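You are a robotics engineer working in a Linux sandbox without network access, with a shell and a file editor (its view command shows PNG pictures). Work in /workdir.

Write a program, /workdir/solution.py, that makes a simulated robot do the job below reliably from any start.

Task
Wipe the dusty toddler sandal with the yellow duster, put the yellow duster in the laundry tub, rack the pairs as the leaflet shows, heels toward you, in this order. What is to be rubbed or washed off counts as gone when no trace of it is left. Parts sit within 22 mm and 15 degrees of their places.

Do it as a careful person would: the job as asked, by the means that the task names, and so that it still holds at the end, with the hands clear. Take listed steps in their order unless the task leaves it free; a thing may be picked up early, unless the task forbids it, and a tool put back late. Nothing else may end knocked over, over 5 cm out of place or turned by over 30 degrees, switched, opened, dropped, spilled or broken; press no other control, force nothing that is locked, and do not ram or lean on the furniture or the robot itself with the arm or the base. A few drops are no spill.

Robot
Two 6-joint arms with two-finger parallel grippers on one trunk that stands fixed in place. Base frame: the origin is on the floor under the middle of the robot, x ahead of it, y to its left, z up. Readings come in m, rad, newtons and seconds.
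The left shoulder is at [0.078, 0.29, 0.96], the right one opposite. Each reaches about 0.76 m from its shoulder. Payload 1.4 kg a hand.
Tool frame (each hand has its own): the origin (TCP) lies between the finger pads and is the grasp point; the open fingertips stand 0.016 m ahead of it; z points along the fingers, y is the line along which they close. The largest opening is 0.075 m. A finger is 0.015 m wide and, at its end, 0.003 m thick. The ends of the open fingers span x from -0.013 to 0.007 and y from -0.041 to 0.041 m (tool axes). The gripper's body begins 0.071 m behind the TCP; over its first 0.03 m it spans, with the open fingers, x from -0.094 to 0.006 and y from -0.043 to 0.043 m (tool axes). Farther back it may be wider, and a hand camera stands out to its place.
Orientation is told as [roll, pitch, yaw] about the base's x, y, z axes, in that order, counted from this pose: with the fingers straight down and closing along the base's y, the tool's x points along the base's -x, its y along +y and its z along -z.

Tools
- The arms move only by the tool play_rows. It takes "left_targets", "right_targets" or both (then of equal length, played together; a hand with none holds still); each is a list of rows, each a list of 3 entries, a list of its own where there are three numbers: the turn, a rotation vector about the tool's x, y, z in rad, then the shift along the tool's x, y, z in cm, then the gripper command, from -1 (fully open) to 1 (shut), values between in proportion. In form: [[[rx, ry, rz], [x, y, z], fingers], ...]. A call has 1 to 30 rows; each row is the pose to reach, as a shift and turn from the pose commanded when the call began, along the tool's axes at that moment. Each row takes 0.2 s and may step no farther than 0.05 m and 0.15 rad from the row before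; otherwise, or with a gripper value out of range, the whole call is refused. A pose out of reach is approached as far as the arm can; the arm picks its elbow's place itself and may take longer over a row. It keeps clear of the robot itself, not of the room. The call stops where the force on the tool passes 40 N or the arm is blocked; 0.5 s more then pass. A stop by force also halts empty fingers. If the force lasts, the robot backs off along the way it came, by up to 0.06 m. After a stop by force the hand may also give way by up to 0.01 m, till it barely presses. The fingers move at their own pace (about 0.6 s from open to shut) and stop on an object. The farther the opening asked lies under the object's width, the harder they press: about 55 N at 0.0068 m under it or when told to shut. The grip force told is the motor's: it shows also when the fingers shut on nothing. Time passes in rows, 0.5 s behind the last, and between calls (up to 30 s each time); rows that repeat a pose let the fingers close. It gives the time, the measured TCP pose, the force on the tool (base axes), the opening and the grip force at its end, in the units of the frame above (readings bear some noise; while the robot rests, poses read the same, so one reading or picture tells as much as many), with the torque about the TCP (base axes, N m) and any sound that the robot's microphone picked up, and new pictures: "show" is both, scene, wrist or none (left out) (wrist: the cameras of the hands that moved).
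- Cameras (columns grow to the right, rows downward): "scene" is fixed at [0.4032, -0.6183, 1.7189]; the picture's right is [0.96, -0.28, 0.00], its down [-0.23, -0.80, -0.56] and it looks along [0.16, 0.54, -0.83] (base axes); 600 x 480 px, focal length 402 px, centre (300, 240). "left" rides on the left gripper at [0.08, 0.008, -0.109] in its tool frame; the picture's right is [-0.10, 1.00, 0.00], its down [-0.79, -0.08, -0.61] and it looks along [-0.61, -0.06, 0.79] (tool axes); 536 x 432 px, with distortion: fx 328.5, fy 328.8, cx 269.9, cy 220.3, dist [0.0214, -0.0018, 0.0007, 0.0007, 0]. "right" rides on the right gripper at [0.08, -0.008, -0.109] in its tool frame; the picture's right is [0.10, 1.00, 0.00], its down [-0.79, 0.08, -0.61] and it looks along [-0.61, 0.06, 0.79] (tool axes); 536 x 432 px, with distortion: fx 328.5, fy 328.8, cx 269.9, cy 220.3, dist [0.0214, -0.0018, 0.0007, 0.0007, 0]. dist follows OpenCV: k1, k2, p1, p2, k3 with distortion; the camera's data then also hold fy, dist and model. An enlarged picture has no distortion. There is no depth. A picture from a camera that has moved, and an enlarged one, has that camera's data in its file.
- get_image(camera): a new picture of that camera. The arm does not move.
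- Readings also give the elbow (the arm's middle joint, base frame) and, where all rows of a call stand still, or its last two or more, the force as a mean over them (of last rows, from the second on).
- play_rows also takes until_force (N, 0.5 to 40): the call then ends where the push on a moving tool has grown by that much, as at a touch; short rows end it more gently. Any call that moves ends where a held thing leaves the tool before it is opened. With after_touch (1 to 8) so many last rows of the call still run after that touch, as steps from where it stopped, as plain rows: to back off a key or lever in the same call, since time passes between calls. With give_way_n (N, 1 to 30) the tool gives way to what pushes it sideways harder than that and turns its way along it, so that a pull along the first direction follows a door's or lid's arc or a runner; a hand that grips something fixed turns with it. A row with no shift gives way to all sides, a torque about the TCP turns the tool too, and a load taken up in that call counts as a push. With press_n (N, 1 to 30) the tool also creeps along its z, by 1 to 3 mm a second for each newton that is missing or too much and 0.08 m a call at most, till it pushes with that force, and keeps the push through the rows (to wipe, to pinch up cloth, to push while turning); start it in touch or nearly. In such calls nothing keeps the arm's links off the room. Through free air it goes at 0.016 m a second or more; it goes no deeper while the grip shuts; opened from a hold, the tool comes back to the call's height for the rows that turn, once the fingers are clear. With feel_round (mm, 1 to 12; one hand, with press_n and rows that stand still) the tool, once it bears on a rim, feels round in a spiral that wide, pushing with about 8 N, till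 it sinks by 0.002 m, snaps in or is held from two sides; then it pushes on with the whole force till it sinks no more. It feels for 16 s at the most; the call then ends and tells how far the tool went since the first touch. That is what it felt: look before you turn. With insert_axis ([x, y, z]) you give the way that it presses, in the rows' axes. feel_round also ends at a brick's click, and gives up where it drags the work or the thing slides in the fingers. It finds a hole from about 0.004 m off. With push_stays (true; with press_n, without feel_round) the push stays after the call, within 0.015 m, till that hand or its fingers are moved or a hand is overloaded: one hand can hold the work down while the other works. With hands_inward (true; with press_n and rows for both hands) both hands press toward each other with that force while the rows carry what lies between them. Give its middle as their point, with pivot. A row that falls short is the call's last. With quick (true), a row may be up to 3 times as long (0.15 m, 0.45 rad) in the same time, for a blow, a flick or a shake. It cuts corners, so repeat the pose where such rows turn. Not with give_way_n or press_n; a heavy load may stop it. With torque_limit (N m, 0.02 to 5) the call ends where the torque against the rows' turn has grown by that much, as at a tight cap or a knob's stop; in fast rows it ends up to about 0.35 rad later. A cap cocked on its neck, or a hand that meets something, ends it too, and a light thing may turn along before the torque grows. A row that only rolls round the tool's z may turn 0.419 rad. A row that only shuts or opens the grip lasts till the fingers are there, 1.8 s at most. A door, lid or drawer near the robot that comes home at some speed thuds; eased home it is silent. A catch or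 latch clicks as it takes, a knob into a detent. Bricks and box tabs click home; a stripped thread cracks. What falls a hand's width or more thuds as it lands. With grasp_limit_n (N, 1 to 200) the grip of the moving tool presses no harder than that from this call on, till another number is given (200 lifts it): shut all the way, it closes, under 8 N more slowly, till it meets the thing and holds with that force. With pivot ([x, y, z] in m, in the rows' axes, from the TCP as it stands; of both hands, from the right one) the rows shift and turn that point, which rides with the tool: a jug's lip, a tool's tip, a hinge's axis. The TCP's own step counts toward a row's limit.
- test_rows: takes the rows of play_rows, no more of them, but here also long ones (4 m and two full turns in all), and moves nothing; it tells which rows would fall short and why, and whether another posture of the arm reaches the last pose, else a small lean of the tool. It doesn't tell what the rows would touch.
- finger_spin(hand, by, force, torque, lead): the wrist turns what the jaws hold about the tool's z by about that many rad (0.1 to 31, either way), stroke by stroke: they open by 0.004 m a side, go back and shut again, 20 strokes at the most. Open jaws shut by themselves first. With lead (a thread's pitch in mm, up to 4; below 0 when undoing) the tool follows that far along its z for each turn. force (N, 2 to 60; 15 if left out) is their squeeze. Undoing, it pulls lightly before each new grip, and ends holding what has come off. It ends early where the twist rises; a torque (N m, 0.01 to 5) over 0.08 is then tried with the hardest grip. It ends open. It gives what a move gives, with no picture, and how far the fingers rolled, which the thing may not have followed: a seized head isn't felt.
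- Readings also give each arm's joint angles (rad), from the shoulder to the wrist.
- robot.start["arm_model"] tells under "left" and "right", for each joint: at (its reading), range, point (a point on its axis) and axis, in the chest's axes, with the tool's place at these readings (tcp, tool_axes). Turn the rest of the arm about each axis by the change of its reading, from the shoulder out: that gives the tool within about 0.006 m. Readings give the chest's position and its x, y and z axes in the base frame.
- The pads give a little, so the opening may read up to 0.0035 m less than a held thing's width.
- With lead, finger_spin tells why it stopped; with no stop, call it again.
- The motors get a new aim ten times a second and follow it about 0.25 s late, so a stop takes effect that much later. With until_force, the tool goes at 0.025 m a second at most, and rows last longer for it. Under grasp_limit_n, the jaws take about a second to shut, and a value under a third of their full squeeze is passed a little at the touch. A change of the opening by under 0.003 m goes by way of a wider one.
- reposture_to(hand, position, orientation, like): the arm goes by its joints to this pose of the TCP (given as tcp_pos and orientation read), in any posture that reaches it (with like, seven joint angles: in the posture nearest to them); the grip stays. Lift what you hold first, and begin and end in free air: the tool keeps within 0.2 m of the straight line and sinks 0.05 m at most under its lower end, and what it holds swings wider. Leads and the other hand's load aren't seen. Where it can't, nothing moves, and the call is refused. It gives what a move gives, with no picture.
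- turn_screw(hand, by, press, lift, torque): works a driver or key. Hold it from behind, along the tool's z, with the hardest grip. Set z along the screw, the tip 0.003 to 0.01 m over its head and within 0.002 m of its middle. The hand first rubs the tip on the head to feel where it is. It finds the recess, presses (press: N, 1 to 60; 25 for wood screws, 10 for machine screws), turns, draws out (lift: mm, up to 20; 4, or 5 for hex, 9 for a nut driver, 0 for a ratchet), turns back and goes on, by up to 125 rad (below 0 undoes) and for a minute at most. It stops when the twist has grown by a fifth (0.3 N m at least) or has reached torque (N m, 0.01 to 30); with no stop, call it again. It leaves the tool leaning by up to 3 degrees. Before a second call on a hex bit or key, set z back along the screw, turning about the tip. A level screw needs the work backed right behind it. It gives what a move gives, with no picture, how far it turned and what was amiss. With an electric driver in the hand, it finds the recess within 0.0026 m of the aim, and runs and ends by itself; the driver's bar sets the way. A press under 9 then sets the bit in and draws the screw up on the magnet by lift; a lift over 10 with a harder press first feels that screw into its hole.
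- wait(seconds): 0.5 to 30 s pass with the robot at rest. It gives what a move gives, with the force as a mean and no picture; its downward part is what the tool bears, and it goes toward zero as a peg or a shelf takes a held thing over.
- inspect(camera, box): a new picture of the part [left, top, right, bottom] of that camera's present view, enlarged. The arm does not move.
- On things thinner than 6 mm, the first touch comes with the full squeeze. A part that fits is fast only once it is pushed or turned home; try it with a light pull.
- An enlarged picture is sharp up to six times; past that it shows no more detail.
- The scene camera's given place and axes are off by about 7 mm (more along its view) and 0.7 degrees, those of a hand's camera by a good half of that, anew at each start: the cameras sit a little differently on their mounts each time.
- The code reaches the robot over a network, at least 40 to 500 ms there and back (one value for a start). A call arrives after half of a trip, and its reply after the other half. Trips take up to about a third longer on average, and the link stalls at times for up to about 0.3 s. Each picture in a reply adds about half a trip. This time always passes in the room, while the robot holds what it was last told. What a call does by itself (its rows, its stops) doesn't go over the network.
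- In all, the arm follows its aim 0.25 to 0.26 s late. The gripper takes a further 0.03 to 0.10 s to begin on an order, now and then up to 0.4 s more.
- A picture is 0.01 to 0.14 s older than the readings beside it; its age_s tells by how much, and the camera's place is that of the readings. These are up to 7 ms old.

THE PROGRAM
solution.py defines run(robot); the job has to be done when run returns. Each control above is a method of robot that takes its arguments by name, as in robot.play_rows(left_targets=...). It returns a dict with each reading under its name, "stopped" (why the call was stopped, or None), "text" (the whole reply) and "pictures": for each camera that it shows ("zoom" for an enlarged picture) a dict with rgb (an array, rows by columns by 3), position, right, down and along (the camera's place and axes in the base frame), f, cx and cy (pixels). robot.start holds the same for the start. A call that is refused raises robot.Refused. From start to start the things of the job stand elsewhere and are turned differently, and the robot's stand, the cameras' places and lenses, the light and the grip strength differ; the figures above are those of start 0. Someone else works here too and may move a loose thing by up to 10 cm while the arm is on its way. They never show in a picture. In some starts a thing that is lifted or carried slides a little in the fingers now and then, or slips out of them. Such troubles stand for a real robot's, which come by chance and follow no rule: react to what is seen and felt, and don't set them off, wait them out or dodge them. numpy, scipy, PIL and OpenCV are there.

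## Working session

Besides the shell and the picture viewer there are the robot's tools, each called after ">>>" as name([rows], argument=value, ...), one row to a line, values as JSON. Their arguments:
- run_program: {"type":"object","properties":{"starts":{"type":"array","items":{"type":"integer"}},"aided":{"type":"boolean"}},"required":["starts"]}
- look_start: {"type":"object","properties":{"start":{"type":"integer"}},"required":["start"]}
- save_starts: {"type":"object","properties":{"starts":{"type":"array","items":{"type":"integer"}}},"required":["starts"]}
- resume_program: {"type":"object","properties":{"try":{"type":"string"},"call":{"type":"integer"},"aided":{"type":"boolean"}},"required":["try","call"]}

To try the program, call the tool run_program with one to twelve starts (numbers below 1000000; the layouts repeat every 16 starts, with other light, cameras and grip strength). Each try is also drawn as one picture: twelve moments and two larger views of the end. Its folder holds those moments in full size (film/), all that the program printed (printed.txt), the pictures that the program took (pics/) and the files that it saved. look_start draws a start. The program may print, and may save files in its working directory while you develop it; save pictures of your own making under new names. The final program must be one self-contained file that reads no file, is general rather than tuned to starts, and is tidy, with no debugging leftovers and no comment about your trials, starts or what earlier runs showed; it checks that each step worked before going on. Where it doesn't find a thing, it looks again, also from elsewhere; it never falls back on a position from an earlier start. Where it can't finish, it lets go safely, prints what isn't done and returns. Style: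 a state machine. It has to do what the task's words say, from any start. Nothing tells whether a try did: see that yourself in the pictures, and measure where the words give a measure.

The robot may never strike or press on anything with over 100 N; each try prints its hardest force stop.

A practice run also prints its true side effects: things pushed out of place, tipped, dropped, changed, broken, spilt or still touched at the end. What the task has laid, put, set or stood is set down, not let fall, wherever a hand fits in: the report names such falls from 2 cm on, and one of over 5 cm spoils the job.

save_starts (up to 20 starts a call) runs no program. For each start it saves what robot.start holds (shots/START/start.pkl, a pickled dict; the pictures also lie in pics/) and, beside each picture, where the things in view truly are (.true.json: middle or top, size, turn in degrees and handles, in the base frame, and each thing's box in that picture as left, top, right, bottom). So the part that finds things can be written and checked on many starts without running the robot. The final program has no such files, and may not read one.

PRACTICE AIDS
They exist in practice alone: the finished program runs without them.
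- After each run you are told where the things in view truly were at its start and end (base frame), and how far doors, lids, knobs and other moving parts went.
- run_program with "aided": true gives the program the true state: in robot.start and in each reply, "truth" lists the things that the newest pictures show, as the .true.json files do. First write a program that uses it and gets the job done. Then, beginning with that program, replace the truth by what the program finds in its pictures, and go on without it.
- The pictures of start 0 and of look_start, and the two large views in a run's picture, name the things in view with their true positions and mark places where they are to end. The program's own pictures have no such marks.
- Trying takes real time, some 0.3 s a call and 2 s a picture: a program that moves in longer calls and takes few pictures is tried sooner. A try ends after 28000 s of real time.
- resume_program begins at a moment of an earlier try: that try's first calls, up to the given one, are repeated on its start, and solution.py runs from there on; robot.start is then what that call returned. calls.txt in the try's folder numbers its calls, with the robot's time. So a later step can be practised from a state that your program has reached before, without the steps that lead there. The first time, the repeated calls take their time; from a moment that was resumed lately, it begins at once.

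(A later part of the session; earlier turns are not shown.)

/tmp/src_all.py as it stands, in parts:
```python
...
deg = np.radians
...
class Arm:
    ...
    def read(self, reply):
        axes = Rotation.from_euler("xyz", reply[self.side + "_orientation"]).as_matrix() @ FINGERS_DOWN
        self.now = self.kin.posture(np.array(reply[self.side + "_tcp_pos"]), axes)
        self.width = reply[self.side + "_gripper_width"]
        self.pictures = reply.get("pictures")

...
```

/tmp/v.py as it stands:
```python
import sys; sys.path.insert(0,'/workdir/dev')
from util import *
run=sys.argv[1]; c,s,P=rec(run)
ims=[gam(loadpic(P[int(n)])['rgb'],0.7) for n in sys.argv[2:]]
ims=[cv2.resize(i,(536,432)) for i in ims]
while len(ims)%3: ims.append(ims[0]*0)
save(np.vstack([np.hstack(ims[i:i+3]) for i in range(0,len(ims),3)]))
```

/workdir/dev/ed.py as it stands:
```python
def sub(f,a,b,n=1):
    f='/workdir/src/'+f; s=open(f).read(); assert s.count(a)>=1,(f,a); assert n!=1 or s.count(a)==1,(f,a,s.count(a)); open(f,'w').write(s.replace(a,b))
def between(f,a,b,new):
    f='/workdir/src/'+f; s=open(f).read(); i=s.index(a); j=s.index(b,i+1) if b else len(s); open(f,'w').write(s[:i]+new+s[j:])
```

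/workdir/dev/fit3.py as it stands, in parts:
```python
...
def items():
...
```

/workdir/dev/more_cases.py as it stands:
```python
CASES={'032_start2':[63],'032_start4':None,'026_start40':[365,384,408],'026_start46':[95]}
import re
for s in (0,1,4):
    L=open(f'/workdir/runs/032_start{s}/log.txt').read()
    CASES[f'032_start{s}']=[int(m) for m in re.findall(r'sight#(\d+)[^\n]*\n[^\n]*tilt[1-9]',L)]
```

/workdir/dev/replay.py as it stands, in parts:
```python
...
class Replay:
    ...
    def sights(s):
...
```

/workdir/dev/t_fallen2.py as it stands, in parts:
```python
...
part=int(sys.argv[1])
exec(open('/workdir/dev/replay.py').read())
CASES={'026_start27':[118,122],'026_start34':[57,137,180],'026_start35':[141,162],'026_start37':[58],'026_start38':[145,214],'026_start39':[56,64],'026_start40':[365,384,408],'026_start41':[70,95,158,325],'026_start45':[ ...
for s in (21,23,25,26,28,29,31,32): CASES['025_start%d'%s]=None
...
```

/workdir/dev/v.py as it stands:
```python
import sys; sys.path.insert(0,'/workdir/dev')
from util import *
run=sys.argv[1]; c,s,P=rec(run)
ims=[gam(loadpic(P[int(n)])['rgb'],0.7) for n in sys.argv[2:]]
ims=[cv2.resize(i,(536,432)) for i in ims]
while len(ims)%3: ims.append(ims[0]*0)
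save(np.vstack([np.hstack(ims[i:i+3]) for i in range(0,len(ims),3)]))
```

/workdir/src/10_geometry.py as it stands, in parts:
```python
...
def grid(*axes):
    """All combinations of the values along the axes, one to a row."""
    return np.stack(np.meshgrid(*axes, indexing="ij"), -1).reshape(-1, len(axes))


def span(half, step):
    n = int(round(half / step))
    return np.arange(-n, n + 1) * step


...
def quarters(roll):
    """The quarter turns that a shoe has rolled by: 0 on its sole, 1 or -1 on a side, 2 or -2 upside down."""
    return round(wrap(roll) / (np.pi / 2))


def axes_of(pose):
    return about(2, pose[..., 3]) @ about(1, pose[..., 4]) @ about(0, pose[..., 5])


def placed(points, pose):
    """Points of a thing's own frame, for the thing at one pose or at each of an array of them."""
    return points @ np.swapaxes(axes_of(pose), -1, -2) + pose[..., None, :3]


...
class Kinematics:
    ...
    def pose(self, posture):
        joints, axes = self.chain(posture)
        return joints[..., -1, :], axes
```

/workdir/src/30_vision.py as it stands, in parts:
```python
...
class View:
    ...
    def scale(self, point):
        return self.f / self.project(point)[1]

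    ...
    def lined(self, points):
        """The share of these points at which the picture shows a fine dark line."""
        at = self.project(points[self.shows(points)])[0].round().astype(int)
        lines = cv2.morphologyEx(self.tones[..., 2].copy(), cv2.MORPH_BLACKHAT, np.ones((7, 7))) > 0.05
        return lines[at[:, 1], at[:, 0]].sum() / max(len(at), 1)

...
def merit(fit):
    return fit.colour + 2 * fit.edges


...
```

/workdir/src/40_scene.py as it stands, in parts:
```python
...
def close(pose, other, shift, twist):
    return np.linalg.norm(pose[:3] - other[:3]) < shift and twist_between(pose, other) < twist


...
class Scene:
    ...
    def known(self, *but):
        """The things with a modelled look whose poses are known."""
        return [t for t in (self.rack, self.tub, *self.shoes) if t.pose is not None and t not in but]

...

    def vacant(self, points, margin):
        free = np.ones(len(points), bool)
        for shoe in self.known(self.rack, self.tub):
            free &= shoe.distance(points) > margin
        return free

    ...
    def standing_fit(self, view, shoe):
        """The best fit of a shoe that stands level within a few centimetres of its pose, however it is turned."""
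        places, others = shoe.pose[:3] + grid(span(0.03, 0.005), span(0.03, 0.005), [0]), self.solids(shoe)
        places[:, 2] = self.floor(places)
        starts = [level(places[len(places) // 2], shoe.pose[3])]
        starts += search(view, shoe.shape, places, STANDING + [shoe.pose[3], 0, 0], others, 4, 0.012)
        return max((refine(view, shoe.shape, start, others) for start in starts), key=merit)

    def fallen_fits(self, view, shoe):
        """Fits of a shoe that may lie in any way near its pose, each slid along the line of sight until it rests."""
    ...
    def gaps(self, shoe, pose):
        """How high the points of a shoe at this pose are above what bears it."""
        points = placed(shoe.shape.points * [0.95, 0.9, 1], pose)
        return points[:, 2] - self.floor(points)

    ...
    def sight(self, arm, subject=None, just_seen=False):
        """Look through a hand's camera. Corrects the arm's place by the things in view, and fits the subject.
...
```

>>> run_program(starts=[48,49,50,51,52,53,58,59,60,61,62,63], aided=true)

```text
start 48: the program ran to its end; ended at 981 s after 467 calls; force stops 0; side effects: none; picture: runs/033_start48/film.png
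truly, at the start (base frame, m): yellow duster middle [0.732, 0.449, 0.751]; dusty toddler sandal middle [0.521, 0.126, 0.763], turned -97.0 degrees; tub top [0.771, -0.413, 0.744], turned -70.0 degrees; toddler clog middle [0.52, 0.223, 0.765], turned -83.0 degrees; toddler clog middle [0.504, 0.455, 0.765], turned -33.0 degrees; toddler sandal middle [0.528, -0.106, 0.763], turned 67.0 degrees; toddler trainer middle [0.533, -0.252, 0.775], turned -93.0 degrees; toddler trainer middle [0.537, 0.326, 0.775], turned -94.0 degrees; toddler slip-on middle [0.544, -0.433, 0.767], turned 56.0 degrees; toddler slip-on middle [0.539, 0.028, 0.767], turned -101.0 degrees
truly, at the end (base frame, m): yellow duster middle [0.776, -0.435, 0.762]; dusty toddler sandal middle [0.715, 0.154, 0.803], turned -90.0 degrees; tub top [0.771, -0.413, 0.744], turned -70.0 degrees; toddler clog middle [0.715, 0.305, 0.805], turned -88.0 degrees; toddler clog middle [0.717, 0.238, 0.805], turned -88.0 degrees; toddler sandal middle [0.717, 0.085, 0.803], turned -91.0 degrees; toddler trainer middle [0.709, 0.01, 0.815], turned -91.0 degrees; toddler trainer middle [0.715, -0.055, 0.815], turned -90.0 degrees; toddler slip-on middle [0.717, -0.138, 0.807], turned -91.0 degrees; toddler slip-on middle [0.718, -0.203, 0.807], turned -89.0 degrees
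PLACE: the right hand was stopped: stopped in row 7 (right hand): the held thing left the tool; the commanded pose is now the measured one
PLACE: the right hand was stopped: stopped in row 6 (right hand): the held thing left the tool; the commanded pose is now the measured one
Done.

start 49: the program ran to its end; ended at 878 s after 429 calls; force stops 0; side effects: none; picture: runs/033_start49/film.png
truly, at the start (base frame, m): yellow duster middle [0.732, 0.449, 0.751]; dusty toddler sandal middle [0.529, 0.118, 0.763], turned -88.0 degrees; tub top [0.75, -0.403, 0.744], turned -61.0 degrees; toddler clog middle [0.549, 0.209, 0.765], turned -90.0 degrees; toddler clog middle [0.545, 0.459, 0.765], turned 58.0 degrees; toddler sandal middle [0.531, -0.112, 0.763], turned -94.0 degrees; toddler trainer middle [0.527, -0.207, 0.775], turned -99.0 degrees; toddler trainer middle [0.542, 0.339, 0.775], turned -99.0 degrees; toddler slip-on middle [0.467, -0.333, 0.767], turned 44.0 degrees; toddler slip-on middle [0.515, -0.019, 0.767], turned -92.0 degrees
truly, at the end (base frame, m): yellow duster middle [0.755, -0.384, 0.757]; dusty toddler sandal middle [0.72, 0.154, 0.803], turned -91.0 degrees; tub top [0.75, -0.403, 0.744], turned -61.0 degrees; toddler clog middle [0.714, 0.303, 0.805], turned -90.0 degrees; toddler clog middle [0.717, 0.24, 0.805], turned -88.0 degrees; toddler sandal middle [0.712, 0.087, 0.803], turned -92.0 degrees; toddler trainer middle [0.708, 0.007, 0.815], turned -92.0 degrees; toddler trainer middle [0.716, -0.053, 0.815], turned -86.0 degrees; toddler slip-on middle [0.721, -0.136, 0.807], turned -90.0 degrees; toddler slip-on middle [0.72, -0.203, 0.807], turned -90.0 degrees
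Done.

start 50: the program ran to its end; ended at 915 s after 468 calls; force stops 0; side effects: none; picture: runs/033_start50/film.png
truly, at the start (base frame, m): yellow duster middle [0.732, 0.449, 0.751]; dusty toddler sandal middle [0.525, 0.122, 0.763], turned -79.0 degrees; tub top [0.784, -0.41, 0.744], turned -99.0 degrees; toddler clog middle [0.524, 0.219, 0.765], turned -89.0 degrees; toddler clog middle [0.528, 0.456, 0.765], turned 26.0 degrees; toddler sandal middle [0.543, -0.097, 0.763], turned -86.0 degrees; toddler trainer middle [0.533, -0.205, 0.775], turned -77.0 degrees; toddler trainer middle [0.534, 0.301, 0.775], turned -100.0 degrees; toddler slip-on middle [0.511, -0.378, 0.767], turned -68.0 degrees; toddler slip-on middle [0.522, -0.001, 0.767], turned 78.0 degrees
truly, at the end (base frame, m): yellow duster middle [0.762, -0.399, 0.76]; dusty toddler sandal middle [0.714, 0.155, 0.803], turned -90.0 degrees; tub top [0.784, -0.41, 0.744], turned -99.0 degrees; toddler clog middle [0.714, 0.303, 0.805], turned -89.0 degrees; toddler clog middle [0.719, 0.235, 0.805], turned -89.0 degrees; toddler sandal middle [0.718, 0.086, 0.803], turned -90.0 degrees; toddler trainer middle [0.716, 0.008, 0.815], turned -90.0 degrees; toddler trainer middle [0.713, -0.053, 0.815], turned -90.0 degrees; toddler slip-on middle [0.716, -0.135, 0.807], turned -90.0 degrees; toddler slip-on middle [0.713, -0.205, 0.807], turned -90.0 degrees
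Done.

start 51: the program ran to its end; ended at 851 s after 441 calls; force stops 0; side effects: none; picture: runs/033_start51/film.png
truly, at the start (base frame, m): yellow duster middle [0.732, 0.449, 0.751]; dusty toddler sandal middle [0.522, 0.124, 0.763], turned -88.0 degrees; tub top [0.761, -0.412, 0.744], turned -91.0 degrees; toddler clog middle [0.518, 0.228, 0.765], turned -92.0 degrees; toddler clog middle [0.5, 0.522, 0.765], turned -100.0 degrees; toddler sandal middle [0.497, -0.127, 0.763], turned -87.0 degrees; toddler trainer middle [0.529, -0.225, 0.775], turned -88.0 degrees; toddler trainer middle [0.522, 0.332, 0.775], turned -118.0 degrees; toddler slip-on middle [0.584, -0.383, 0.767], turned 151.0 degrees; toddler slip-on middle [0.517, 0.028, 0.767], turned -100.0 degrees
truly, at the end (base frame, m): yellow duster middle [0.735, -0.429, 0.768]; dusty toddler sandal middle [0.716, 0.156, 0.803], turned -90.0 degrees; toddler clog middle [0.713, 0.304, 0.805], turned -90.0 degrees; toddler clog middle [0.716, 0.236, 0.805], turned -90.0 degrees; toddler sandal middle [0.718, 0.085, 0.803], turned -92.0 degrees; toddler trainer middle [0.712, 0.01, 0.815], turned -88.0 degrees; toddler trainer middle [0.713, -0.058, 0.815], turned -89.0 degrees; toddler slip-on middle [0.716, -0.135, 0.807], turned -89.0 degrees; toddler slip-on middle [0.717, -0.203, 0.807], turned -89.0 degrees
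PLACE: the left hand was stopped: stopped in row 1 (left hand): the held thing left the tool; the commanded pose is now the measured one
Done.

start 52: the program ran to its end; ended at 842 s after 464 calls; force stops 0; side effects: none; picture: runs/033_start52/film.png
truly, at the start (base frame, m): yellow duster middle [0.732, 0.449, 0.751]; dusty toddler sandal middle [0.521, 0.136, 0.763], turned -90.0 degrees; tub top [0.776, -0.411, 0.744], turned -93.0 degrees; toddler clog middle [0.538, 0.223, 0.765], turned -83.0 degrees; toddler clog middle [0.473, 0.469, 0.765], turned 18.0 degrees; toddler sandal middle [0.542, -0.143, 0.763], turned -85.0 degrees; toddler trainer middle [0.559, -0.306, 0.775], turned -89.0 degrees; toddler trainer middle [0.522, 0.322, 0.775], turned -74.0 degrees; toddler slip-on middle [0.569, -0.457, 0.767], turned -117.0 degrees; toddler slip-on middle [0.533, 0.006, 0.767], turned -63.0 degrees
truly, at the end (base frame, m): yellow duster middle [0.732, -0.423, 0.756]; dusty toddler sandal middle [0.716, 0.154, 0.803], turned -89.0 degrees; tub top [0.776, -0.411, 0.744], turned -93.0 degrees; toddler clog middle [0.713, 0.303, 0.805], turned -89.0 degrees; toddler clog middle [0.717, 0.235, 0.805], turned -89.0 degrees; toddler sandal middle [0.717, 0.087, 0.803], turned -90.0 degrees; toddler trainer middle [0.715, 0.008, 0.815], turned -88.0 degrees; toddler trainer middle [0.711, -0.058, 0.815], turned -89.0 degrees; toddler slip-on middle [0.714, -0.135, 0.807], turned -89.0 degrees; toddler slip-on middle [0.713, -0.202, 0.807], turned -88.0 degrees
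Done.

start 53: the program ran to its end; ended at 791 s after 420 calls; force stops 0; side effects: none; picture: runs/033_start53/film.png
truly, at the start (base frame, m): yellow duster middle [0.732, 0.449, 0.751]; dusty toddler sandal middle [0.515, 0.106, 0.763], turned -81.0 degrees; tub top [0.677, -0.401, 0.744], turned -83.0 degrees; toddler clog middle [0.522, 0.211, 0.765], turned -84.0 degrees; toddler clog middle [0.519, 0.477, 0.765], turned -112.0 degrees; toddler sandal middle [0.501, -0.087, 0.763], turned 74.0 degrees; toddler trainer middle [0.532, -0.221, 0.775], turned -88.0 degrees; toddler trainer middle [0.529, 0.35, 0.775], turned -76.0 degrees; toddler slip-on middle [0.501, -0.393, 0.767], turned -7.0 degrees; toddler slip-on middle [0.546, 0.007, 0.767], turned -86.0 degrees
truly, at the end (base frame, m): yellow duster middle [0.679, -0.4, 0.757]; dusty toddler sandal middle [0.715, 0.152, 0.803], turned -89.0 degrees; tub top [0.677, -0.401, 0.744], turned -83.0 degrees; toddler clog middle [0.713, 0.302, 0.805], turned -87.0 degrees; toddler clog middle [0.715, 0.236, 0.805], turned -89.0 degrees; toddler sandal middle [0.716, 0.082, 0.803], turned -90.0 degrees; toddler trainer middle [0.715, 0.012, 0.815], turned -88.0 degrees; toddler trainer middle [0.715, -0.05, 0.815], turned -85.0 degrees; toddler slip-on middle [0.717, -0.135, 0.807], turned -88.0 degrees; toddler slip-on middle [0.716, -0.203, 0.807], turned -90.0 degrees
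Done.

start 58: the program ran to its end; ended at 839 s after 470 calls; force stops 0; side effects: none; picture: runs/033_start58/film.png
truly, at the start (base frame, m): yellow duster middle [0.682, 0.399, 0.751]; dusty toddler sandal middle [0.469, 0.052, 0.763], turned -85.0 degrees; tub top [0.744, -0.46, 0.744], turned -96.0 degrees; toddler clog middle [0.499, 0.168, 0.765], turned -93.0 degrees; toddler clog middle [0.497, 0.475, 0.765], turned 69.0 degrees; toddler sandal middle [0.469, -0.173, 0.763], turned -90.0 degrees; toddler trainer middle [0.465, -0.274, 0.775], turned -94.0 degrees; toddler trainer middle [0.472, 0.266, 0.775], turned -89.0 degrees; toddler slip-on middle [0.535, -0.433, 0.767], turned 91.0 degrees; toddler slip-on middle [0.492, -0.041, 0.767], turned 81.0 degrees
truly, at the end (base frame, m): yellow duster middle [0.724, -0.453, 0.763]; dusty toddler sandal middle [0.665, 0.106, 0.803], turned -89.0 degrees; tub top [0.744, -0.46, 0.744], turned -96.0 degrees; toddler clog middle [0.664, 0.253, 0.805], turned -90.0 degrees; toddler clog middle [0.662, 0.188, 0.805], turned -91.0 degrees; toddler sandal middle [0.665, 0.034, 0.803], turned -93.0 degrees; toddler trainer middle [0.664, -0.038, 0.815], turned -89.0 degrees; toddler trainer middle [0.663, -0.107, 0.815], turned -89.0 degrees; toddler slip-on middle [0.666, -0.187, 0.807], turned -89.0 degrees; toddler slip-on middle [0.661, -0.254, 0.807], turned -89.0 degrees
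Done.

start 59: the program ran to its end; ended at 4215 s after 1963 calls; force stops 0; side effects: none; picture: runs/033_start59/film.png
truly, at the start (base frame, m): yellow duster middle [0.632, 0.349, 0.751]; dusty toddler sandal middle [0.441, -0.016, 0.763], turned -94.0 degrees; tub top [0.756, -0.49, 0.744], turned -59.0 degrees; toddler clog middle [0.432, 0.125, 0.765], turned -71.0 degrees; toddler clog middle [0.447, 0.363, 0.765], turned -86.0 degrees; toddler sandal middle [0.394, -0.229, 0.763], turned 21.0 degrees; toddler trainer middle [0.483, -0.528, 0.775], turned -121.0 degrees; toddler trainer middle [0.421, 0.227, 0.775], turned 89.0 degrees; toddler slip-on middle [0.464, -0.416, 0.767], turned -92.0 degrees; toddler slip-on middle [0.423, -0.103, 0.767], turned 88.0 degrees; toddler shoe rack middle [0.621, -0.05, 0.771], turned -90.0 degrees
truly, at the end (base frame, m): yellow duster middle [0.761, -0.504, 0.758]; dusty toddler sandal middle [0.442, -0.016, 0.763], turned -94.0 degrees; tub top [0.756, -0.49, 0.744], turned -59.0 degrees; toddler clog middle [0.598, 0.082, 0.814], turned -95.0 degrees; toddler clog middle [0.615, 0.136, 0.805], turned -89.0 degrees; toddler sandal middle [0.394, -0.229, 0.763], turned 21.0 degrees; toddler trainer middle [0.498, -0.515, 0.775], turned -90.0 degrees; toddler trainer middle [0.434, 0.248, 0.775], turned -92.0 degrees; toddler slip-on middle [0.458, -0.413, 0.767], turned -90.0 degrees; toddler slip-on middle [0.423, -0.103, 0.767], turned 88.0 degrees
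EXAMINE: the left clog is not where it was
EXAMINE: the left clog is not where it was
PICK: the fingers did not get round the left clog
PICK: the fingers did not get round the left clog
Not done: the left clog is not at its place; the left sandal is not at its place; the right sandal is not at its place; the left trainer is not at its place; the right trainer is not at its place; the left slip-on is not at its place; the right slip-on is not at its place

start 60: the program ran to its end; ended at 1030 s after 486 calls; force stops 0; side effects: none; picture: runs/033_start60/film.png
truly, at the start (base frame, m): yellow duster middle [0.732, 0.449, 0.751]; dusty toddler sandal middle [0.528, 0.122, 0.763], turned -102.0 degrees; tub top [0.783, -0.384, 0.744], turned -95.0 degrees; toddler clog middle [0.527, 0.219, 0.765], turned -90.0 degrees; toddler clog middle [0.58, 0.52, 0.765], turned -35.0 degrees; toddler sandal middle [0.52, -0.12, 0.763], turned 76.0 degrees; toddler trainer middle [0.538, -0.22, 0.775], turned -84.0 degrees; toddler trainer middle [0.53, 0.297, 0.775], turned -85.0 degrees; toddler slip-on middle [0.522, -0.379, 0.767], turned 86.0 degrees; toddler slip-on middle [0.528, 0.004, 0.767], turned -83.0 degrees
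truly, at the end (base frame, m): yellow duster middle [0.774, -0.345, 0.758]; dusty toddler sandal middle [0.715, 0.157, 0.803], turned -89.0 degrees; tub top [0.783, -0.384, 0.744], turned -95.0 degrees; toddler clog middle [0.717, 0.305, 0.805], turned -91.0 degrees; toddler clog middle [0.714, 0.237, 0.805], turned -90.0 degrees; toddler sandal middle [0.715, 0.086, 0.803], turned -91.0 degrees; toddler trainer middle [0.707, 0.011, 0.815], turned -91.0 degrees; toddler trainer middle [0.714, -0.053, 0.815], turned -86.0 degrees; toddler slip-on middle [0.718, -0.137, 0.807], turned -91.0 degrees; toddler slip-on middle [0.721, -0.201, 0.807], turned -89.0 degrees
TELL_FEET: the right trainer is not where it was
Done.

start 61: the program ran to its end; ended at 832 s after 444 calls; force stops 0; side effects: none; picture: runs/033_start61/film.png
truly, at the start (base frame, m): yellow duster middle [0.682, 0.399, 0.751]; dusty toddler sandal middle [0.488, 0.085, 0.763], turned -91.0 degrees; tub top [0.761, -0.43, 0.744], turned -75.0 degrees; toddler clog middle [0.491, 0.17, 0.765], turned -91.0 degrees; toddler clog middle [0.56, 0.486, 0.765], turned -9.0 degrees; toddler sandal middle [0.487, -0.14, 0.763], turned -84.0 degrees; toddler trainer middle [0.48, -0.297, 0.775], turned -61.0 degrees; toddler trainer middle [0.486, 0.255, 0.775], turned -90.0 degrees; toddler slip-on middle [0.553, -0.48, 0.767], turned 143.0 degrees; toddler slip-on middle [0.473, -0.038, 0.767], turned 67.0 degrees; toddler shoe rack middle [0.671, 0.0, 0.771], turned -90.0 degrees
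truly, at the end (base frame, m): yellow duster middle [0.757, -0.459, 0.758]; dusty toddler sandal middle [0.662, 0.104, 0.803], turned -89.0 degrees; tub top [0.761, -0.43, 0.744], turned -75.0 degrees; toddler clog middle [0.663, 0.25, 0.805], turned -89.0 degrees; toddler clog middle [0.66, 0.183, 0.805], turned -90.0 degrees; toddler sandal middle [0.662, 0.036, 0.803], turned -90.0 degrees; toddler trainer middle [0.66, -0.042, 0.815], turned -91.0 degrees; toddler trainer middle [0.665, -0.107, 0.815], turned -89.0 degrees; toddler slip-on middle [0.665, -0.186, 0.807], turned -90.0 degrees; toddler slip-on middle [0.665, -0.255, 0.807], turned -89.0 degrees
Done.

start 62: the program ran to its end; ended at 900 s after 422 calls; force stops 0; side effects: none; picture: runs/033_start62/film.png
truly, at the start (base frame, m): yellow duster middle [0.682, 0.399, 0.751]; dusty toddler sandal middle [0.472, 0.073, 0.763], turned -84.0 degrees; tub top [0.673, -0.444, 0.744], turned -95.0 degrees; toddler clog middle [0.469, 0.179, 0.765], turned -75.0 degrees; toddler clog middle [0.541, 0.473, 0.765], turned -63.0 degrees; toddler sandal middle [0.487, -0.162, 0.763], turned -88.0 degrees; toddler trainer middle [0.455, -0.293, 0.775], turned -100.0 degrees; toddler trainer middle [0.492, 0.295, 0.775], turned -109.0 degrees; toddler slip-on middle [0.482, -0.424, 0.767], turned -138.0 degrees; toddler slip-on middle [0.481, -0.071, 0.767], turned 90.0 degrees; toddler shoe rack middle [0.671, 0.0, 0.771], turned -90.0 degrees
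truly, at the end (base frame, m): yellow duster middle [0.705, -0.469, 0.759]; dusty toddler sandal middle [0.664, 0.108, 0.803], turned -88.0 degrees; tub top [0.673, -0.444, 0.744], turned -95.0 degrees; toddler clog middle [0.666, 0.254, 0.805], turned -90.0 degrees; toddler clog middle [0.662, 0.186, 0.805], turned -90.0 degrees; toddler sandal middle [0.667, 0.034, 0.803], turned -90.0 degrees; toddler trainer middle [0.666, -0.037, 0.815], turned -88.0 degrees; toddler trainer middle [0.659, -0.103, 0.815], turned -89.0 degrees; toddler slip-on middle [0.665, -0.186, 0.807], turned -90.0 degrees; toddler slip-on middle [0.664, -0.254, 0.807], turned -92.0 degrees
PLACE: the left hand was stopped: stopped in row 6 (left hand): the held thing left the tool; the commanded pose is now the measured one
Done.

start 63: the program ran to its end; ended at 908 s after 452 calls; force stops 0; side effects: none; picture: runs/033_start63/film.png
truly, at the start (base frame, m): yellow duster middle [0.732, 0.449, 0.751]; dusty toddler sandal middle [0.527, 0.118, 0.763], turned -85.0 degrees; tub top [0.764, -0.381, 0.744], turned -93.0 degrees; toddler clog middle [0.514, 0.226, 0.765], turned -89.0 degrees; toddler clog middle [0.516, 0.527, 0.765], turned 6.0 degrees; toddler sandal middle [0.533, -0.149, 0.763], turned -90.0 degrees; toddler trainer middle [0.525, -0.235, 0.775], turned -92.0 degrees; toddler trainer middle [0.531, 0.311, 0.775], turned -89.0 degrees; toddler slip-on middle [0.533, -0.326, 0.767], turned 98.0 degrees; toddler slip-on middle [0.53, 0.018, 0.767], turned -97.0 degrees
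truly, at the end (base frame, m): yellow duster middle [0.8, -0.381, 0.759]; dusty toddler sandal middle [0.713, 0.154, 0.803], turned -89.0 degrees; tub top [0.764, -0.381, 0.744], turned -93.0 degrees; toddler clog middle [0.719, 0.302, 0.805], turned -89.0 degrees; toddler clog middle [0.714, 0.236, 0.805], turned -89.0 degrees; toddler sandal middle [0.714, 0.087, 0.803], turned -90.0 degrees; toddler trainer middle [0.718, 0.006, 0.815], turned -92.0 degrees; toddler trainer middle [0.715, -0.057, 0.815], turned -89.0 degrees; toddler slip-on middle [0.711, -0.136, 0.807], turned -90.0 degrees; toddler slip-on middle [0.717, -0.204, 0.807], turned -90.0 degrees
PICK: the left sandal has moved
Done.
```

```bash
cd /workdir; grep -E "!!|APPROACH|moved\[.*true|found|doubt|TOLD|end calls" runs/033_start59/log.txt | cut -c1-170 | sed -n '20,100p'
```

```text
     left clog moved[0, 0] 0  true[432, 125, 740] 19 tilt0 d[5, -3] -1
     left clog moved[1, -2] -0  true[612, 202, 780] 1 tilt0 d[3, -2] -0
150 t304 APPROACH right clog left tilt18 st-0.04 roll0 f0 -> [615, 132, 780] 1 cost1.20
     right clog moved[-1, 1] 0  true[447, 363, 740] 4 tilt0 d[2, -2] 2
     right clog moved[-1, -1] -2  true[447, 363, 740] 4 tilt0 d[1, -3] 0
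     right clog moved[-10, 46] -2 [  1. -97.] true[612, 202, 780] 1 tilt0 d[-7, -24] -2
174 t343 APPROACH right clog left tilt24 st0.0 roll-90 f0 -> [433, 144, 759] 0 cost4.05
     right clog moved[9, 22] 3  true[612, 202, 780] 1 tilt0 d[2, -2] 1
178 t358 APPROACH right clog left tilt18 st-0.04 roll0 f0 -> [615, 132, 780] 1 cost1.46
     right clog moved[0, 0] -0  true[612, 202, 780] 1 tilt0 d[2, -2] 1
     right clog moved[-1, 0] 1  true[612, 202, 780] 1 tilt0 d[1, -1] 2
     right clog moved[0, 2] 179 [24. -3.] true[614, 136, 780] 1 tilt0 d[2, -2] 179
   doubt ['left clog 2.3/0.6->0.9/1.0 1']
     left clog moved[-13, -32] 32  true[607, 135, 822] -1 tilt17 d[-5, 33] 33
!! EXAMINE: the left clog is not where it was
   found left clog None
     left clog moved[48, -53] 171 [-22.  13.] true[597, 82, 788] -5 tilt57 d[269, -150] 116
!! EXAMINE: the left clog is not where it was
     left clog moved[21, 30] -10  true[615, 136, 780] 1 tilt0 d[4, -18] -13
251 t616 APPROACH right clog left tilt48 st-0.05 roll0 f3 -> [454, 104, 740] 225 cost1.79
     right clog moved[3, 1] 180  true[615, 136, 780] 1 tilt0 d[3, -1] -1
256 t633 APPROACH left clog left tilt48 st-0.05 roll-18 f0 -> [434, 124, 740] 0 cost4.33
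     left clog moved[8, 12] 5  true[615, 136, 780] 1 tilt0 d[13, -7] -8
260 t646 APPROACH left clog left tilt21 st-0.04 roll0 f0 -> [614, 202, 780] 1 cost1.59
     left clog moved[-2, 2] 2  true[615, 136, 780] 1 tilt0 d[11, -5] -6
     left clog moved[0, 0] -0  true[615, 136, 780] 1 tilt0 d[11, -5] -6
!! PICK: the fingers did not get round the left clog
     left clog moved[-6, 1] 2  true[615, 136, 780] 1 tilt0 d[5, -4] -4
274 t675 APPROACH left clog left tilt18 st-0.04 roll0 f0 -> [614, 202, 780] 1 cost1.40
     left clog moved[-19, -14] 14 [-5. 91.] true[615, 136, 780] 1 tilt0 d[-15, -18] 10
278 t685 APPROACH left clog right tilt54 st-0.02 roll72 f0 -> [435, 64, 759] 0 cost5.70
     left clog moved[-51, -13] 167 [-20.  -7.] true[597, 82, 788] -5 tilt57 d[-48, 23] -177
283 t705 APPROACH left clog left tilt42 st0.0 roll0 f3 -> [454, 104, 740] 240 cost2.13
     left clog moved[55, 11] -42 [ -2. -74.] true[615, 136, 780] 1 tilt0 d[-11, -19] 135
288 t724 APPROACH left clog left tilt36 st-0.05 roll-72 f3 -> [474, 105, 759] 255 cost6.43
     left clog moved[8, 17] -147  true[615, 136, 780] 1 tilt0 d[-3, -2] -13
292 t734 APPROACH left clog left tilt15 st-0.05 roll0 f0 -> [614, 202, 780] 1 cost2.26
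     left clog moved[4, -1] 11  true[615, 136, 780] 1 tilt0 d[2, -4] -2
     left clog moved[0, 0] -0  true[615, 136, 780] 1 tilt0 d[2, -4] -2
!! PICK: the fingers did not get round the left clog
     left clog moved[0, 0] 1  true[615, 136, 780] 1 tilt0 d[2, -3] -1
306 t767 APPROACH left clog left tilt15 st-0.05 roll0 f0 -> [614, 202, 780] 1 cost1.37
     left clog moved[-5, -21] 157  true[615, 136, 780] 1 tilt0 d[-3, -24] 155
310 t776 APPROACH left slip-on right tilt0 st-0.04 roll0 f0 -> [463, -416, 740] 0 cost1.00
     left slip-on moved[1, -1] 1  true[464, -416, 740] -2 tilt0 d[8, -1] -0
     left slip-on moved[-1, 0] 0  true[464, -416, 740] -2 tilt0 d[7, -2] 0
     left slip-on moved[2, 2] 1  true[458, -413, 740] 0 tilt0 d[7, -1] 1
335 t823 APPROACH right trainer left tilt0 st-0.04 roll0 f3 -> [412, 224, 740] 60 cost1.11
     right trainer moved[-1, 0] -1  true[421, 227, 740] 179 tilt0 d[3, -5] 2
     right trainer moved[0, 0] 0  true[421, 227, 740] 179 tilt0 d[2, -5] 2
     right trainer moved[0, -1] -0  true[409, 229, 740] 59 tilt0 d[3, -7] 1
359 t875 APPROACH right trainer left tilt0 st-0.04 roll0 f0 -> [432, 244, 740] 0 cost1.01
     right trainer moved[-1, -1] 1  true[409, 229, 740] 59 tilt0 d[2, -7] 2
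     right trainer moved[0, 0] 0  true[409, 229, 740] 59 tilt0 d[2, -7] 2
     right trainer moved[4, -2] -1  true[434, 248, 740] -2 tilt0 d[2, -6] 1
383 t920 APPROACH left trainer right tilt0 st-0.04 roll0 f0 -> [505, -515, 740] 0 cost1.01
     left trainer moved[1, 0] 2  true[483, -528, 740] -31 tilt0 d[8, -1] -0
     left trainer moved[0, 0] 0  true[483, -528, 740] -31 tilt0 d[8, -1] -0
     left trainer moved[1, -1] -1  true[498, -515, 740] 0 tilt0 d[8, 0] -1
409 t964 APPROACH left trainer right tilt0 st-0.04 roll0 f0 -> [505, -515, 740] 0 cost1.00
     left trainer moved[0, 0] 1  true[498, -515, 740] 0 tilt0 d[8, -1] -1
     left trainer moved[0, -1] 1  true[498, -515, 740] 0 tilt0 d[8, -1] 0
     left trainer moved[1, 0] -2  true[498, -515, 740] 0 tilt0 d[9, 0] -2
433 t1008 APPROACH left trainer right tilt0 st-0.04 roll0 f0 -> [505, -515, 740] 0 cost1.00
     left trainer moved[0, 0] 1  true[498, -515, 740] 0 tilt0 d[8, 0] -1
     left trainer moved[0, -1] 0  true[498, -515, 740] 0 tilt0 d[8, -1] -1
     left trainer moved[1, 0] 0  true[498, -515, 740] 1 tilt0 d[8, 0] -1
459 t1058 APPROACH left trainer right tilt0 st-0.04 roll0 f0 -> [505, -515, 740] 0 cost1.00
     left trainer moved[0, 0] -0  true[498, -515, 740] 1 tilt0 d[8, 0] -1
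     left trainer moved[0, -1] 0  true[498, -515, 740] 1 tilt0 d[8, -1] -1
     left trainer moved[0, 1] -1  true[497, -514, 740] 0 tilt0 d[8, 0] -1
482 t1108 APPROACH left trainer right tilt0 st-0.04 roll0 f0 -> [505, -515, 740] 0 cost1.00
     left trainer moved[0, 0] -0  true[497, -514, 740] 0 tilt0 d[8, 0] -1
     left trainer moved[0, 0] 0  true[497, -514, 740] 0 tilt0 d[8, -1] -1
     left trainer moved[0, 1] 1  true[496, -515, 740] 2 tilt0 d[9, 1] -1
508 t1165 APPROACH left trainer right tilt0 st-0.04 roll0 f0 -> [505, -515, 740] 0 cost1.00
     left trainer moved[0, 0] 0  true[496, -515, 740] 2 tilt0 d[9, 0] -1
     left trainer moved[-1, -1] 1  true[496, -515, 740] 2 tilt0 d[7, -1] -0
     left trainer moved[2, -1] -2  true[499, -516, 740] -1 tilt0 d[8, 0] -1
533 t1218 APPROACH left trainer right tilt0 st-0.04 roll0 f0 -> [505, -515, 740] 0 cost1.00
     left trainer moved[0, 0] -1  true[499, -516, 740] -1 tilt0 d[8, 0] -2
```

```bash
cd /workdir; sed -n '/^150 t304 APPROACH/,/^251 t616/p' runs/033_start59/log.txt | grep -vE "settle|touch" | cut -c1-200 | head -70; python3 dev/v.py runs/033_start59 147 171 176 180 182 200
```

```text
150 t304 APPROACH right clog left tilt18 st-0.04 roll0 f0 -> [615, 132, 780] 1 cost1.20
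   sight#152 left q[1, 69, 24, 20] w[18, -6, -5] inn[1, -2, 1, -5, -1, 1] lcl:2.3/0.1 rtr:2.3/0.8 rcl:2.6/1.0
     right clog moved[-1, 1] 0  true[447, 363, 740] 4 tilt0 d[2, -2] 2
152 t314 PICK 
   sight#154 left q[1, 68, 23, 21] w[18, -7, -4] inn[0, -2, 1, -3, -1, 1] rtr:2.3/0.6 rcl:2.6/1.0
     right clog moved[-1, -1] -2  true[447, 363, 740] 4 tilt0 d[1, -3] 0
   grip#158 left right clog w0.0464 at[406, 357, 765]
158 t324 PLACE 
   release#169 left w0.0464 at[575, 130, 809] moved[0, 0, 0]
170 t341 EXAMINE 
   sight#172 left q[3, 71, 24, 22] w[18, -6, -4] inn[-1, 3, -1, 5, 6, 6] rra:1.9/0.7 lcl:2.2/0.2 rcl:2.3/0.9
     right clog moved[-10, 46] -2 [  1. -97.] true[612, 202, 780] 1 tilt0 d[-7, -24] -2
172 t343 SURVEY 
174 t343 CHOOSE 
174 t343 APPROACH right clog left tilt24 st0.0 roll-90 f0 -> [433, 144, 759] 0 cost4.05
   sight#176 left q[2, 71, 24, 22] w[17, -7, -4] inn[0, -2, 0, 1, 0, 0] rra:2.0/0.6 lcl:2.1/1.0 rcl:2.1/1.0
     right clog moved[9, 22] 3  true[612, 202, 780] 1 tilt0 d[2, -2] 1
176 t358 SURVEY 
178 t358 CHOOSE 
178 t358 APPROACH right clog left tilt18 st-0.04 roll0 f0 -> [615, 132, 780] 1 cost1.46
   sight#180 left q[2, 72, 24, 22] w[17, -8, -4] inn[-1, 0, 1, 0, 0, 1] rra:1.8/0.6 lcl:2.2/1.0 rcl:2.1/1.0
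     right clog moved[0, 0] -0  true[612, 202, 780] 1 tilt0 d[2, -2] 1
180 t368 PICK 
   sight#182 left q[2, 71, 24, 22] w[16, -8, -4] inn[-1, -1, 0, 0, -1, 1] rra:1.8/0.6 lcl:2.2/1.0 rcl:2.2/1.0
     right clog moved[-1, 0] 1  true[612, 202, 780] 1 tilt0 d[1, -1] 2
   grip#187 left right clog w0.0468 at[573, 200, 804]
187 t381 PLACE 
   release#200 left w0.0468 at[571, 130, 837] moved[0, 0, 0]
201 t399 EXAMINE 
   sight#203 left q[4, 72, 26, 22] w[17, -7, -4] inn[1, 2, 0, 5, 1, 5] rra:2.4/0.5 lcl:-0.3/1.0 rcl:2.4/1.0
     right clog moved[0, 2] 179 [24. -3.] true[614, 136, 780] 1 tilt0 d[2, -2] 179
203 t401 SURVEY 
   doubt ['left clog 2.3/0.6->0.9/1.0 1']
205 t401 CHOOSE 
205 t401 EXAMINE 
   sight#207 left q[4, 72, 26, 22] w[17, -7, -4] inn[0, 0, 0, 0, -1, 1] rra:2.3/0.4 rcl:1.7/0.8 lcl:0.4/0.8
     left clog moved[-13, -32] 32  true[607, 135, 822] -1 tilt17 d[-5, 33] 33
!! EXAMINE: the left clog is not where it was
207 t412 RECOVER 
208 t422 SURVEY 
210 t422 CHOOSE 
210 t422 SEARCH 
   found left clog None
210 t422 LOOK_AROUND 
   sight#212 right q[2, 10, -23, 1] w[11, 3, -1] inn[0, 0, 0, 5, 0, -9] rra:2.1/0.3 ttu:2.2/0.4 ltr:1.8/0.9 lsl:2.3/0.7
   sight#214 right q[2, 11, -23, -1] w[11, 3, -2] inn[0, 0, -1, 2, 2, -3] rra:2.2/0.4 ttu:2.2/0.8
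   sight#216 right q[4, 12, -26, 0] w[12, 1, -2] inn[0, -2, 0, -7, -3, 6] rra:2.5/0.5 rsa:0.0/0.0 lsl:2.5/0.6 rsl:2.0/0.4
   sight#218 right q[7, 12, -25, 0] w[11, 1, -2] inn[-1, 2, 0, 2, 0, 5] rra:2.6/0.5 ttu:2.2/0.6
   sight#220 right q[9, 18, -28, 0] w[13, -2, -2] inn[1, -4, 0, -11, 0, 5] rra:2.6/0.5 rcl:0.0/0.0 lsa:2.0/0.6 rsl:2.7/0.5
   sight#222 right q[10, 18, -28, 2] w[13, -1, -2] inn[-1, 1, 0, -4, 2, 7] rra:2.6/0.6
   sight#224 right q[10, 24, -27, 3] w[14, -3, -3] inn[0, -3, -2, -11, 3, 1] rra:2.5/0.6 rcl:1.7/1.0 lsa:2.0/0.5 rtr:2.1/0.6
   sight#226 right q[10, 23, -26, 4] w[13, -4, -3] inn[0, -1, 0, 0, 1, 2] rra:2.5/0.4 rcl:2.0/0.7
   sight#229 left q[5, 72, 24, 22] w[18, -9, -4] inn[2, -2, 1, -4, -4, 1] rra:2.4/0.5 rcl:0.0/0.0 rtr:2.3/0.5
   sight#231 left q[3, 73, 23, 23] w[18, -9, -4] inn[0, -2, 0, -3, 0, 0] rra:2.3/0.3 rcl:1.2/0.6
231 t555 CHOOSE 
231 t555 EXAMINE 
   sight#234 left q[6, 72, 25, 20] w[19, -9, -5] inn[-1, 3, -2, 11, 0, 1] rra:1.3/0.2 lcl:1.0/1.0
     left clog moved[48, -53] 171 [-22.  13.] true[597, 82, 788] -5 tilt57 d[269, -150] 116
!! EXAMINE: the left clog is not where it was
234 t569 RECOVER 
235 t578 SURVEY 
237 t578 CHOOSE 
237 t578 SEARCH 
237 t578 LOOK_AROUND 
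   sight#239 right q[9, 26, -25, 3] w[13, -3, -3] inn[-1, 2, 0, 4, 0, -2] ttu:2.2/0.3 ltr:1.9/0.9 lsl:2.3/0.8
   sight#241 right q[9, 26, -23, 1] w[13, -3, -3] inn[1, 0, 1, 5, -4, -4] rra:2.2/0.4 ttu:2.2/0.8
   sight#243 right q[9, 25, -24, 2] w[14, -3, -3] inn[1, 0, 1, -2, -3, 3] rra:2.5/0.5 lsl:2.3/0.5 rsl:2.0/0.4
   sight#245 right q[11, 25, -23, 2] w[14, -2, -2] inn[0, 2, 0, 3, 0, 3] rra:2.5/0.5 ttu:2.3/0.6
   sight#247 right q[11, 26, -25, 2] w[15, -3, -3] inn[1, -2, 0, -5, -1, 2] rra:2.4/0.5 rcl:0.0/0.0 lsa:1.9/0.6 rsl:2.7/0.4
247 t602 CHOOSE Traceback (most recent call last):
  File "/workdir/dev/v.py", line 4, in <module>
    ims=[gam(loadpic(P[int(n)])['rgb'],0.7) for n in sys.argv[2:]]
                     ~^^^^^^^^
KeyError: 147
```

```bash
cd /workdir; cat dev/replay.py; python3 dev/v.py runs/033_start59 172 176 180 203 207 234
```

```text
import sys; sys.path.insert(0,'/workdir/dev')
UPTO='9'
exec(open('/workdir/dev/env.py').read())
def log(*a): pass
def mm(v): return (np.asarray(v)*1000).round().astype(int).tolist()
class Fake:
    Refused=ValueError
    def __init__(s,start): s.start=start; s.reply=None
    def play_rows(s,**k): return s.reply
_S={}
def start_of(run):
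    s=int(run.split('start')[1])%16
    if s not in _S:
        d=pickle.load(open(f'/workdir/shots/{s}/start.pkl','rb')); _S[s]=d
    return _S[s]
class Replay:
    def __init__(s,run):
        s.run=run; s.calls,s.snaps,s.P=rec(run); s.C={c[0]:c for c in s.calls}
        s.robot=Fake(start_of(run)); s.job=Job(s.robot); s.scene=s.job.scene
        s.things={t.name:t for t in [s.scene.rack,s.scene.tub,s.scene.duster,s.scene.leaflet]+s.scene.shoes}
        s.arms={a.side:a for a in s.job.arms}
    def load(s,snap):
        for k,p in snap['poses'].items(): s.things[k].put(None if p is None else np.r_[p,0,0][:6])
        for k,a in snap['arms'].items():
            for kk,v in a.items(): setattr(s.arms[k],kk,v)
        s.scene.ground=snap['ground']
        for n in range(snap['n'],0,-1):
            if 'left_tcp_pos' in s.C[n][3]:
                for a in s.arms.values(): a.read(s.C[n][3])
                break
    def sights(s):
        st=None
        for sn in s.snaps:
            if isinstance(sn['tag'],str): st=sn['tag']; continue
            n=sn['n']+1
            if n not in s.P: continue
            s.load(sn); side=sn['tag'][1]
            s.robot.reply=dict(s.C[n][3],pictures={side:loadpic(s.P[n])})
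            yield n,st,s.arms[side],s.things.get(sn['tag'][2])
    def truth(s,n,shoe,p):
        T=[t for t in s.C[n][3].get('truth') or [] if shoe.name.split()[1] in t['name'] and 'centre' in t and 'size' in t]
        if not T: return None
        return tpose(min(T,key=lambda t:np.linalg.norm(np.array(t['centre'][:2])-p[:2])))
```

View /workdir/dev/a.png

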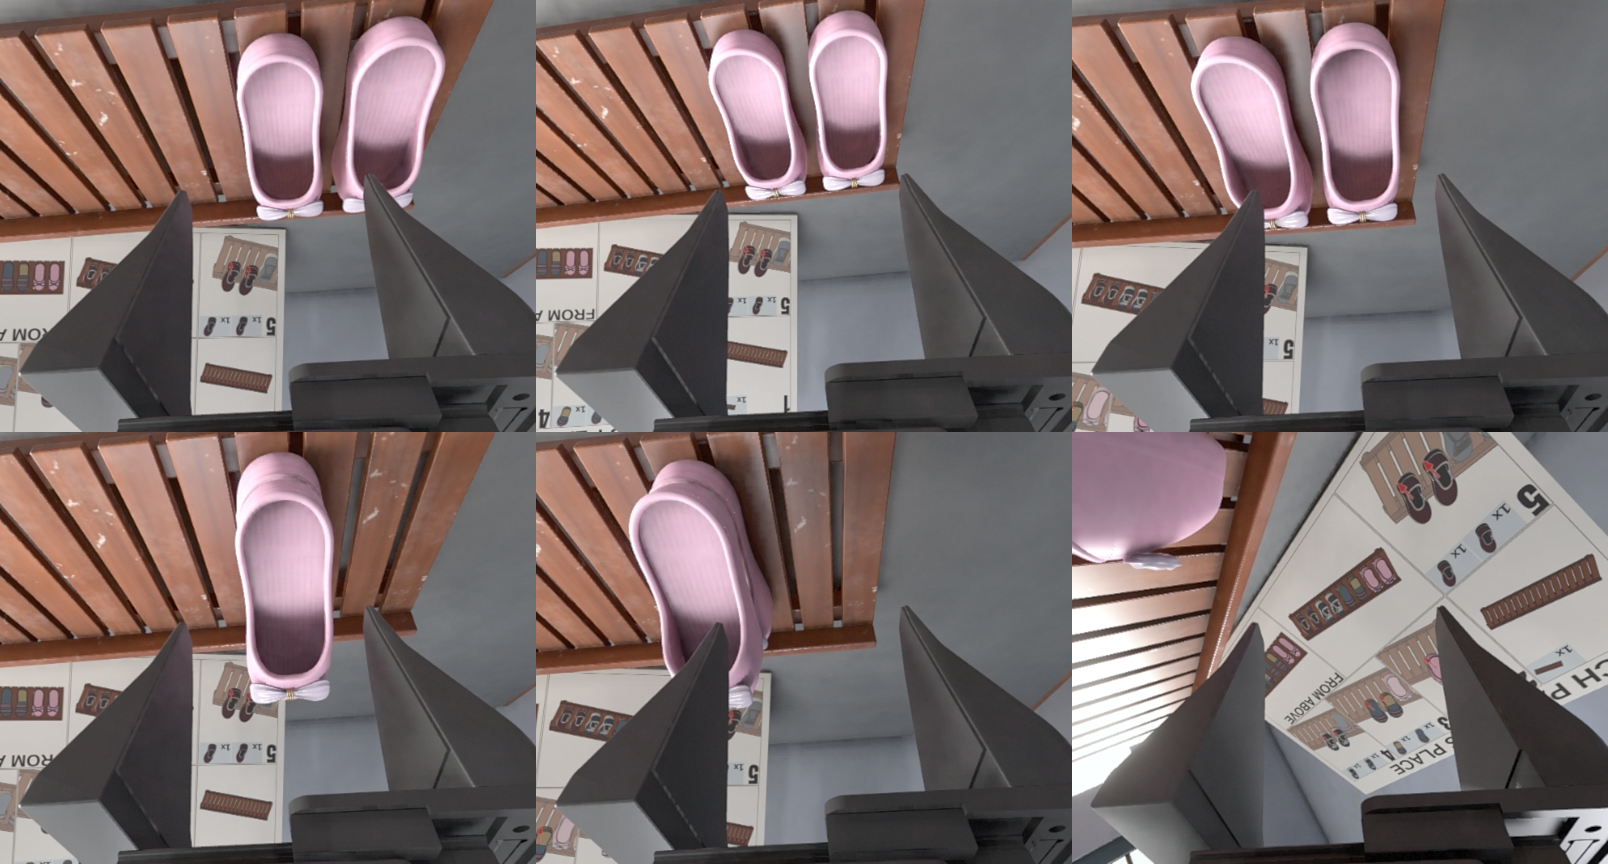

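```bash
cd /workdir; grep -c "\] true.*tilt0" runs/033_*/log.txt | head -20; grep -hE "moved\[.*\] -?[0-9]+ \[.*\] true" runs/033_*/log.txt | head -20
python3 - <<'E'
exec(open('dev/ed.py').read())
sub('40_scene.py','''    def vacant(self, points, margin):
        free = np.ones(len(points), bool)
        for shoe in self.known(self.rack, self.tub):
''','''    def vacant(self, points, margin, *but):
        free = np.ones(len(points), bool)
        for shoe in self.known(self.rack, self.tub, *but):
''')
E
cat > dev/t_ctl.py <<'E'
import time,sys,glob
part=int(sys.argv[1])
exec(open('/workdir/dev/replay.py').read())
CASES={'026_start27':[118,122],'026_start34':[57,137,180],'026_start35':[141,162],'026_start37':[58],'026_start38':[145,214],'026_start39':[56,64],'026_start40':[365,384,408],'026_start41':[70,95,158,325],'026_start45':[120],'026_start46':[95],'032_start2':[63],'032_start4':[95,121],'032_start0':[64],'032_start1':[111],'025_start26':[128]}
for r in sorted(glob.glob('/workdir/runs/033_*')): CASES[r.split('/')[-1]]=None
out=[]
for run,ns in list(CASES.items())[part::2]:
    R=Replay('/workdir/runs/'+run); sc=R.scene
    for n,st,arm,sub_ in R.sights():
        if sub_ is None or st=='PICK' and ns is None or ns and n not in ns or run=='033_start59' and n>176: continue
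        keep={}
        def locate(view,shoe):
            s=sc.standing_fit(view,shoe); keep['v']=view; keep['fits']=[s]+(list(sc.fallen_fits(view,shoe)) if ns or merit(s)<2.15 or run=='033_start59' else []); return s
        sc.locate=locate; sc.sight(arm,sub_); v=keep['v']
        T=min([t for t in R.C[n][3]['truth'] if sub_.name.split()[1] in t['name']],key=lambda t:np.linalg.norm(np.array(t['centre'][:2])-sub_.pose[:2]),default=None)
        rows=[]
        for f in keep['fits']:
            g=sc.gaps(sub_,f.pose); A=axes_of(f.pose)
            rows.append(dict(pose=f.pose,colour=f.colour,edges=f.edges,share=f.share,length=f.length,sunk=np.mean(g<-.01),gap=g.min(),tilt=np.degrees(np.arccos(A[2,2])),scale=v.scale(sub_.pose[:3]),st=close(f.pose,keep['fits'][0].pose,.012,deg(8)),
              up=abs(quarters(f.pose[5]))==2,tread=v.lined(placed(grid(np.arange(-0.05, 0.005, 0.001), span(0.012, 0.001), [0.01]), f.pose)),
              over=1-sc.vacant(placed(grid(span(.05,.025),[0],[.02]),f.pose),.008,sub_).mean(),over2=1-sc.vacant(placed(sub_.shape.points*[.85,.7,.8],f.pose),.001,sub_).mean()))
        out.append(dict(run=run,n=n,st=st,name=sub_.name,T=T,rows=rows,before=sub_.pose))
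    pickle.dump(out,open(f'/tmp/ctl{part}.pkl','wb'))
E
(OMP_NUM_THREADS=1 python3 dev/t_ctl.py 0 & OMP_NUM_THREADS=1 python3 dev/t_ctl.py 1; wait)
```

```text
runs/033_start48/log.txt:0
runs/033_start49/log.txt:0
runs/033_start50/log.txt:0
runs/033_start51/log.txt:0
runs/033_start52/log.txt:0
runs/033_start53/log.txt:0
runs/033_start58/log.txt:0
runs/033_start59/log.txt:4
runs/033_start60/log.txt:0
runs/033_start61/log.txt:1
runs/033_start62/log.txt:0
runs/033_start63/log.txt:1
     right clog moved[-10, 46] -2 [  1. -97.] true[612, 202, 780] 1 tilt0 d[-7, -24] -2
     right clog moved[0, 2] 179 [24. -3.] true[614, 136, 780] 1 tilt0 d[2, -2] 179
     left clog moved[48, -53] 171 [-22.  13.] true[597, 82, 788] -5 tilt57 d[269, -150] 116
     left clog moved[-19, -14] 14 [-5. 91.] true[615, 136, 780] 1 tilt0 d[-15, -18] 10
     left clog moved[-51, -13] 167 [-20.  -7.] true[597, 82, 788] -5 tilt57 d[-48, 23] -177
     left clog moved[55, 11] -42 [ -2. -74.] true[615, 136, 780] 1 tilt0 d[-11, -19] 135
     right sandal moved[-3, -2] 1 [ 1. -7.] true[487, -140, 740] 6 tilt0 d[8, -5] -0
     left sandal moved[16, 57] 10 [-0. -9.] true[549, 177, 740] 16 tilt0 d[-1, 17] -0
Still running in the background as job /tmp/bash_jobs.1000/d68fae32e7a0 (pid 5236).
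```

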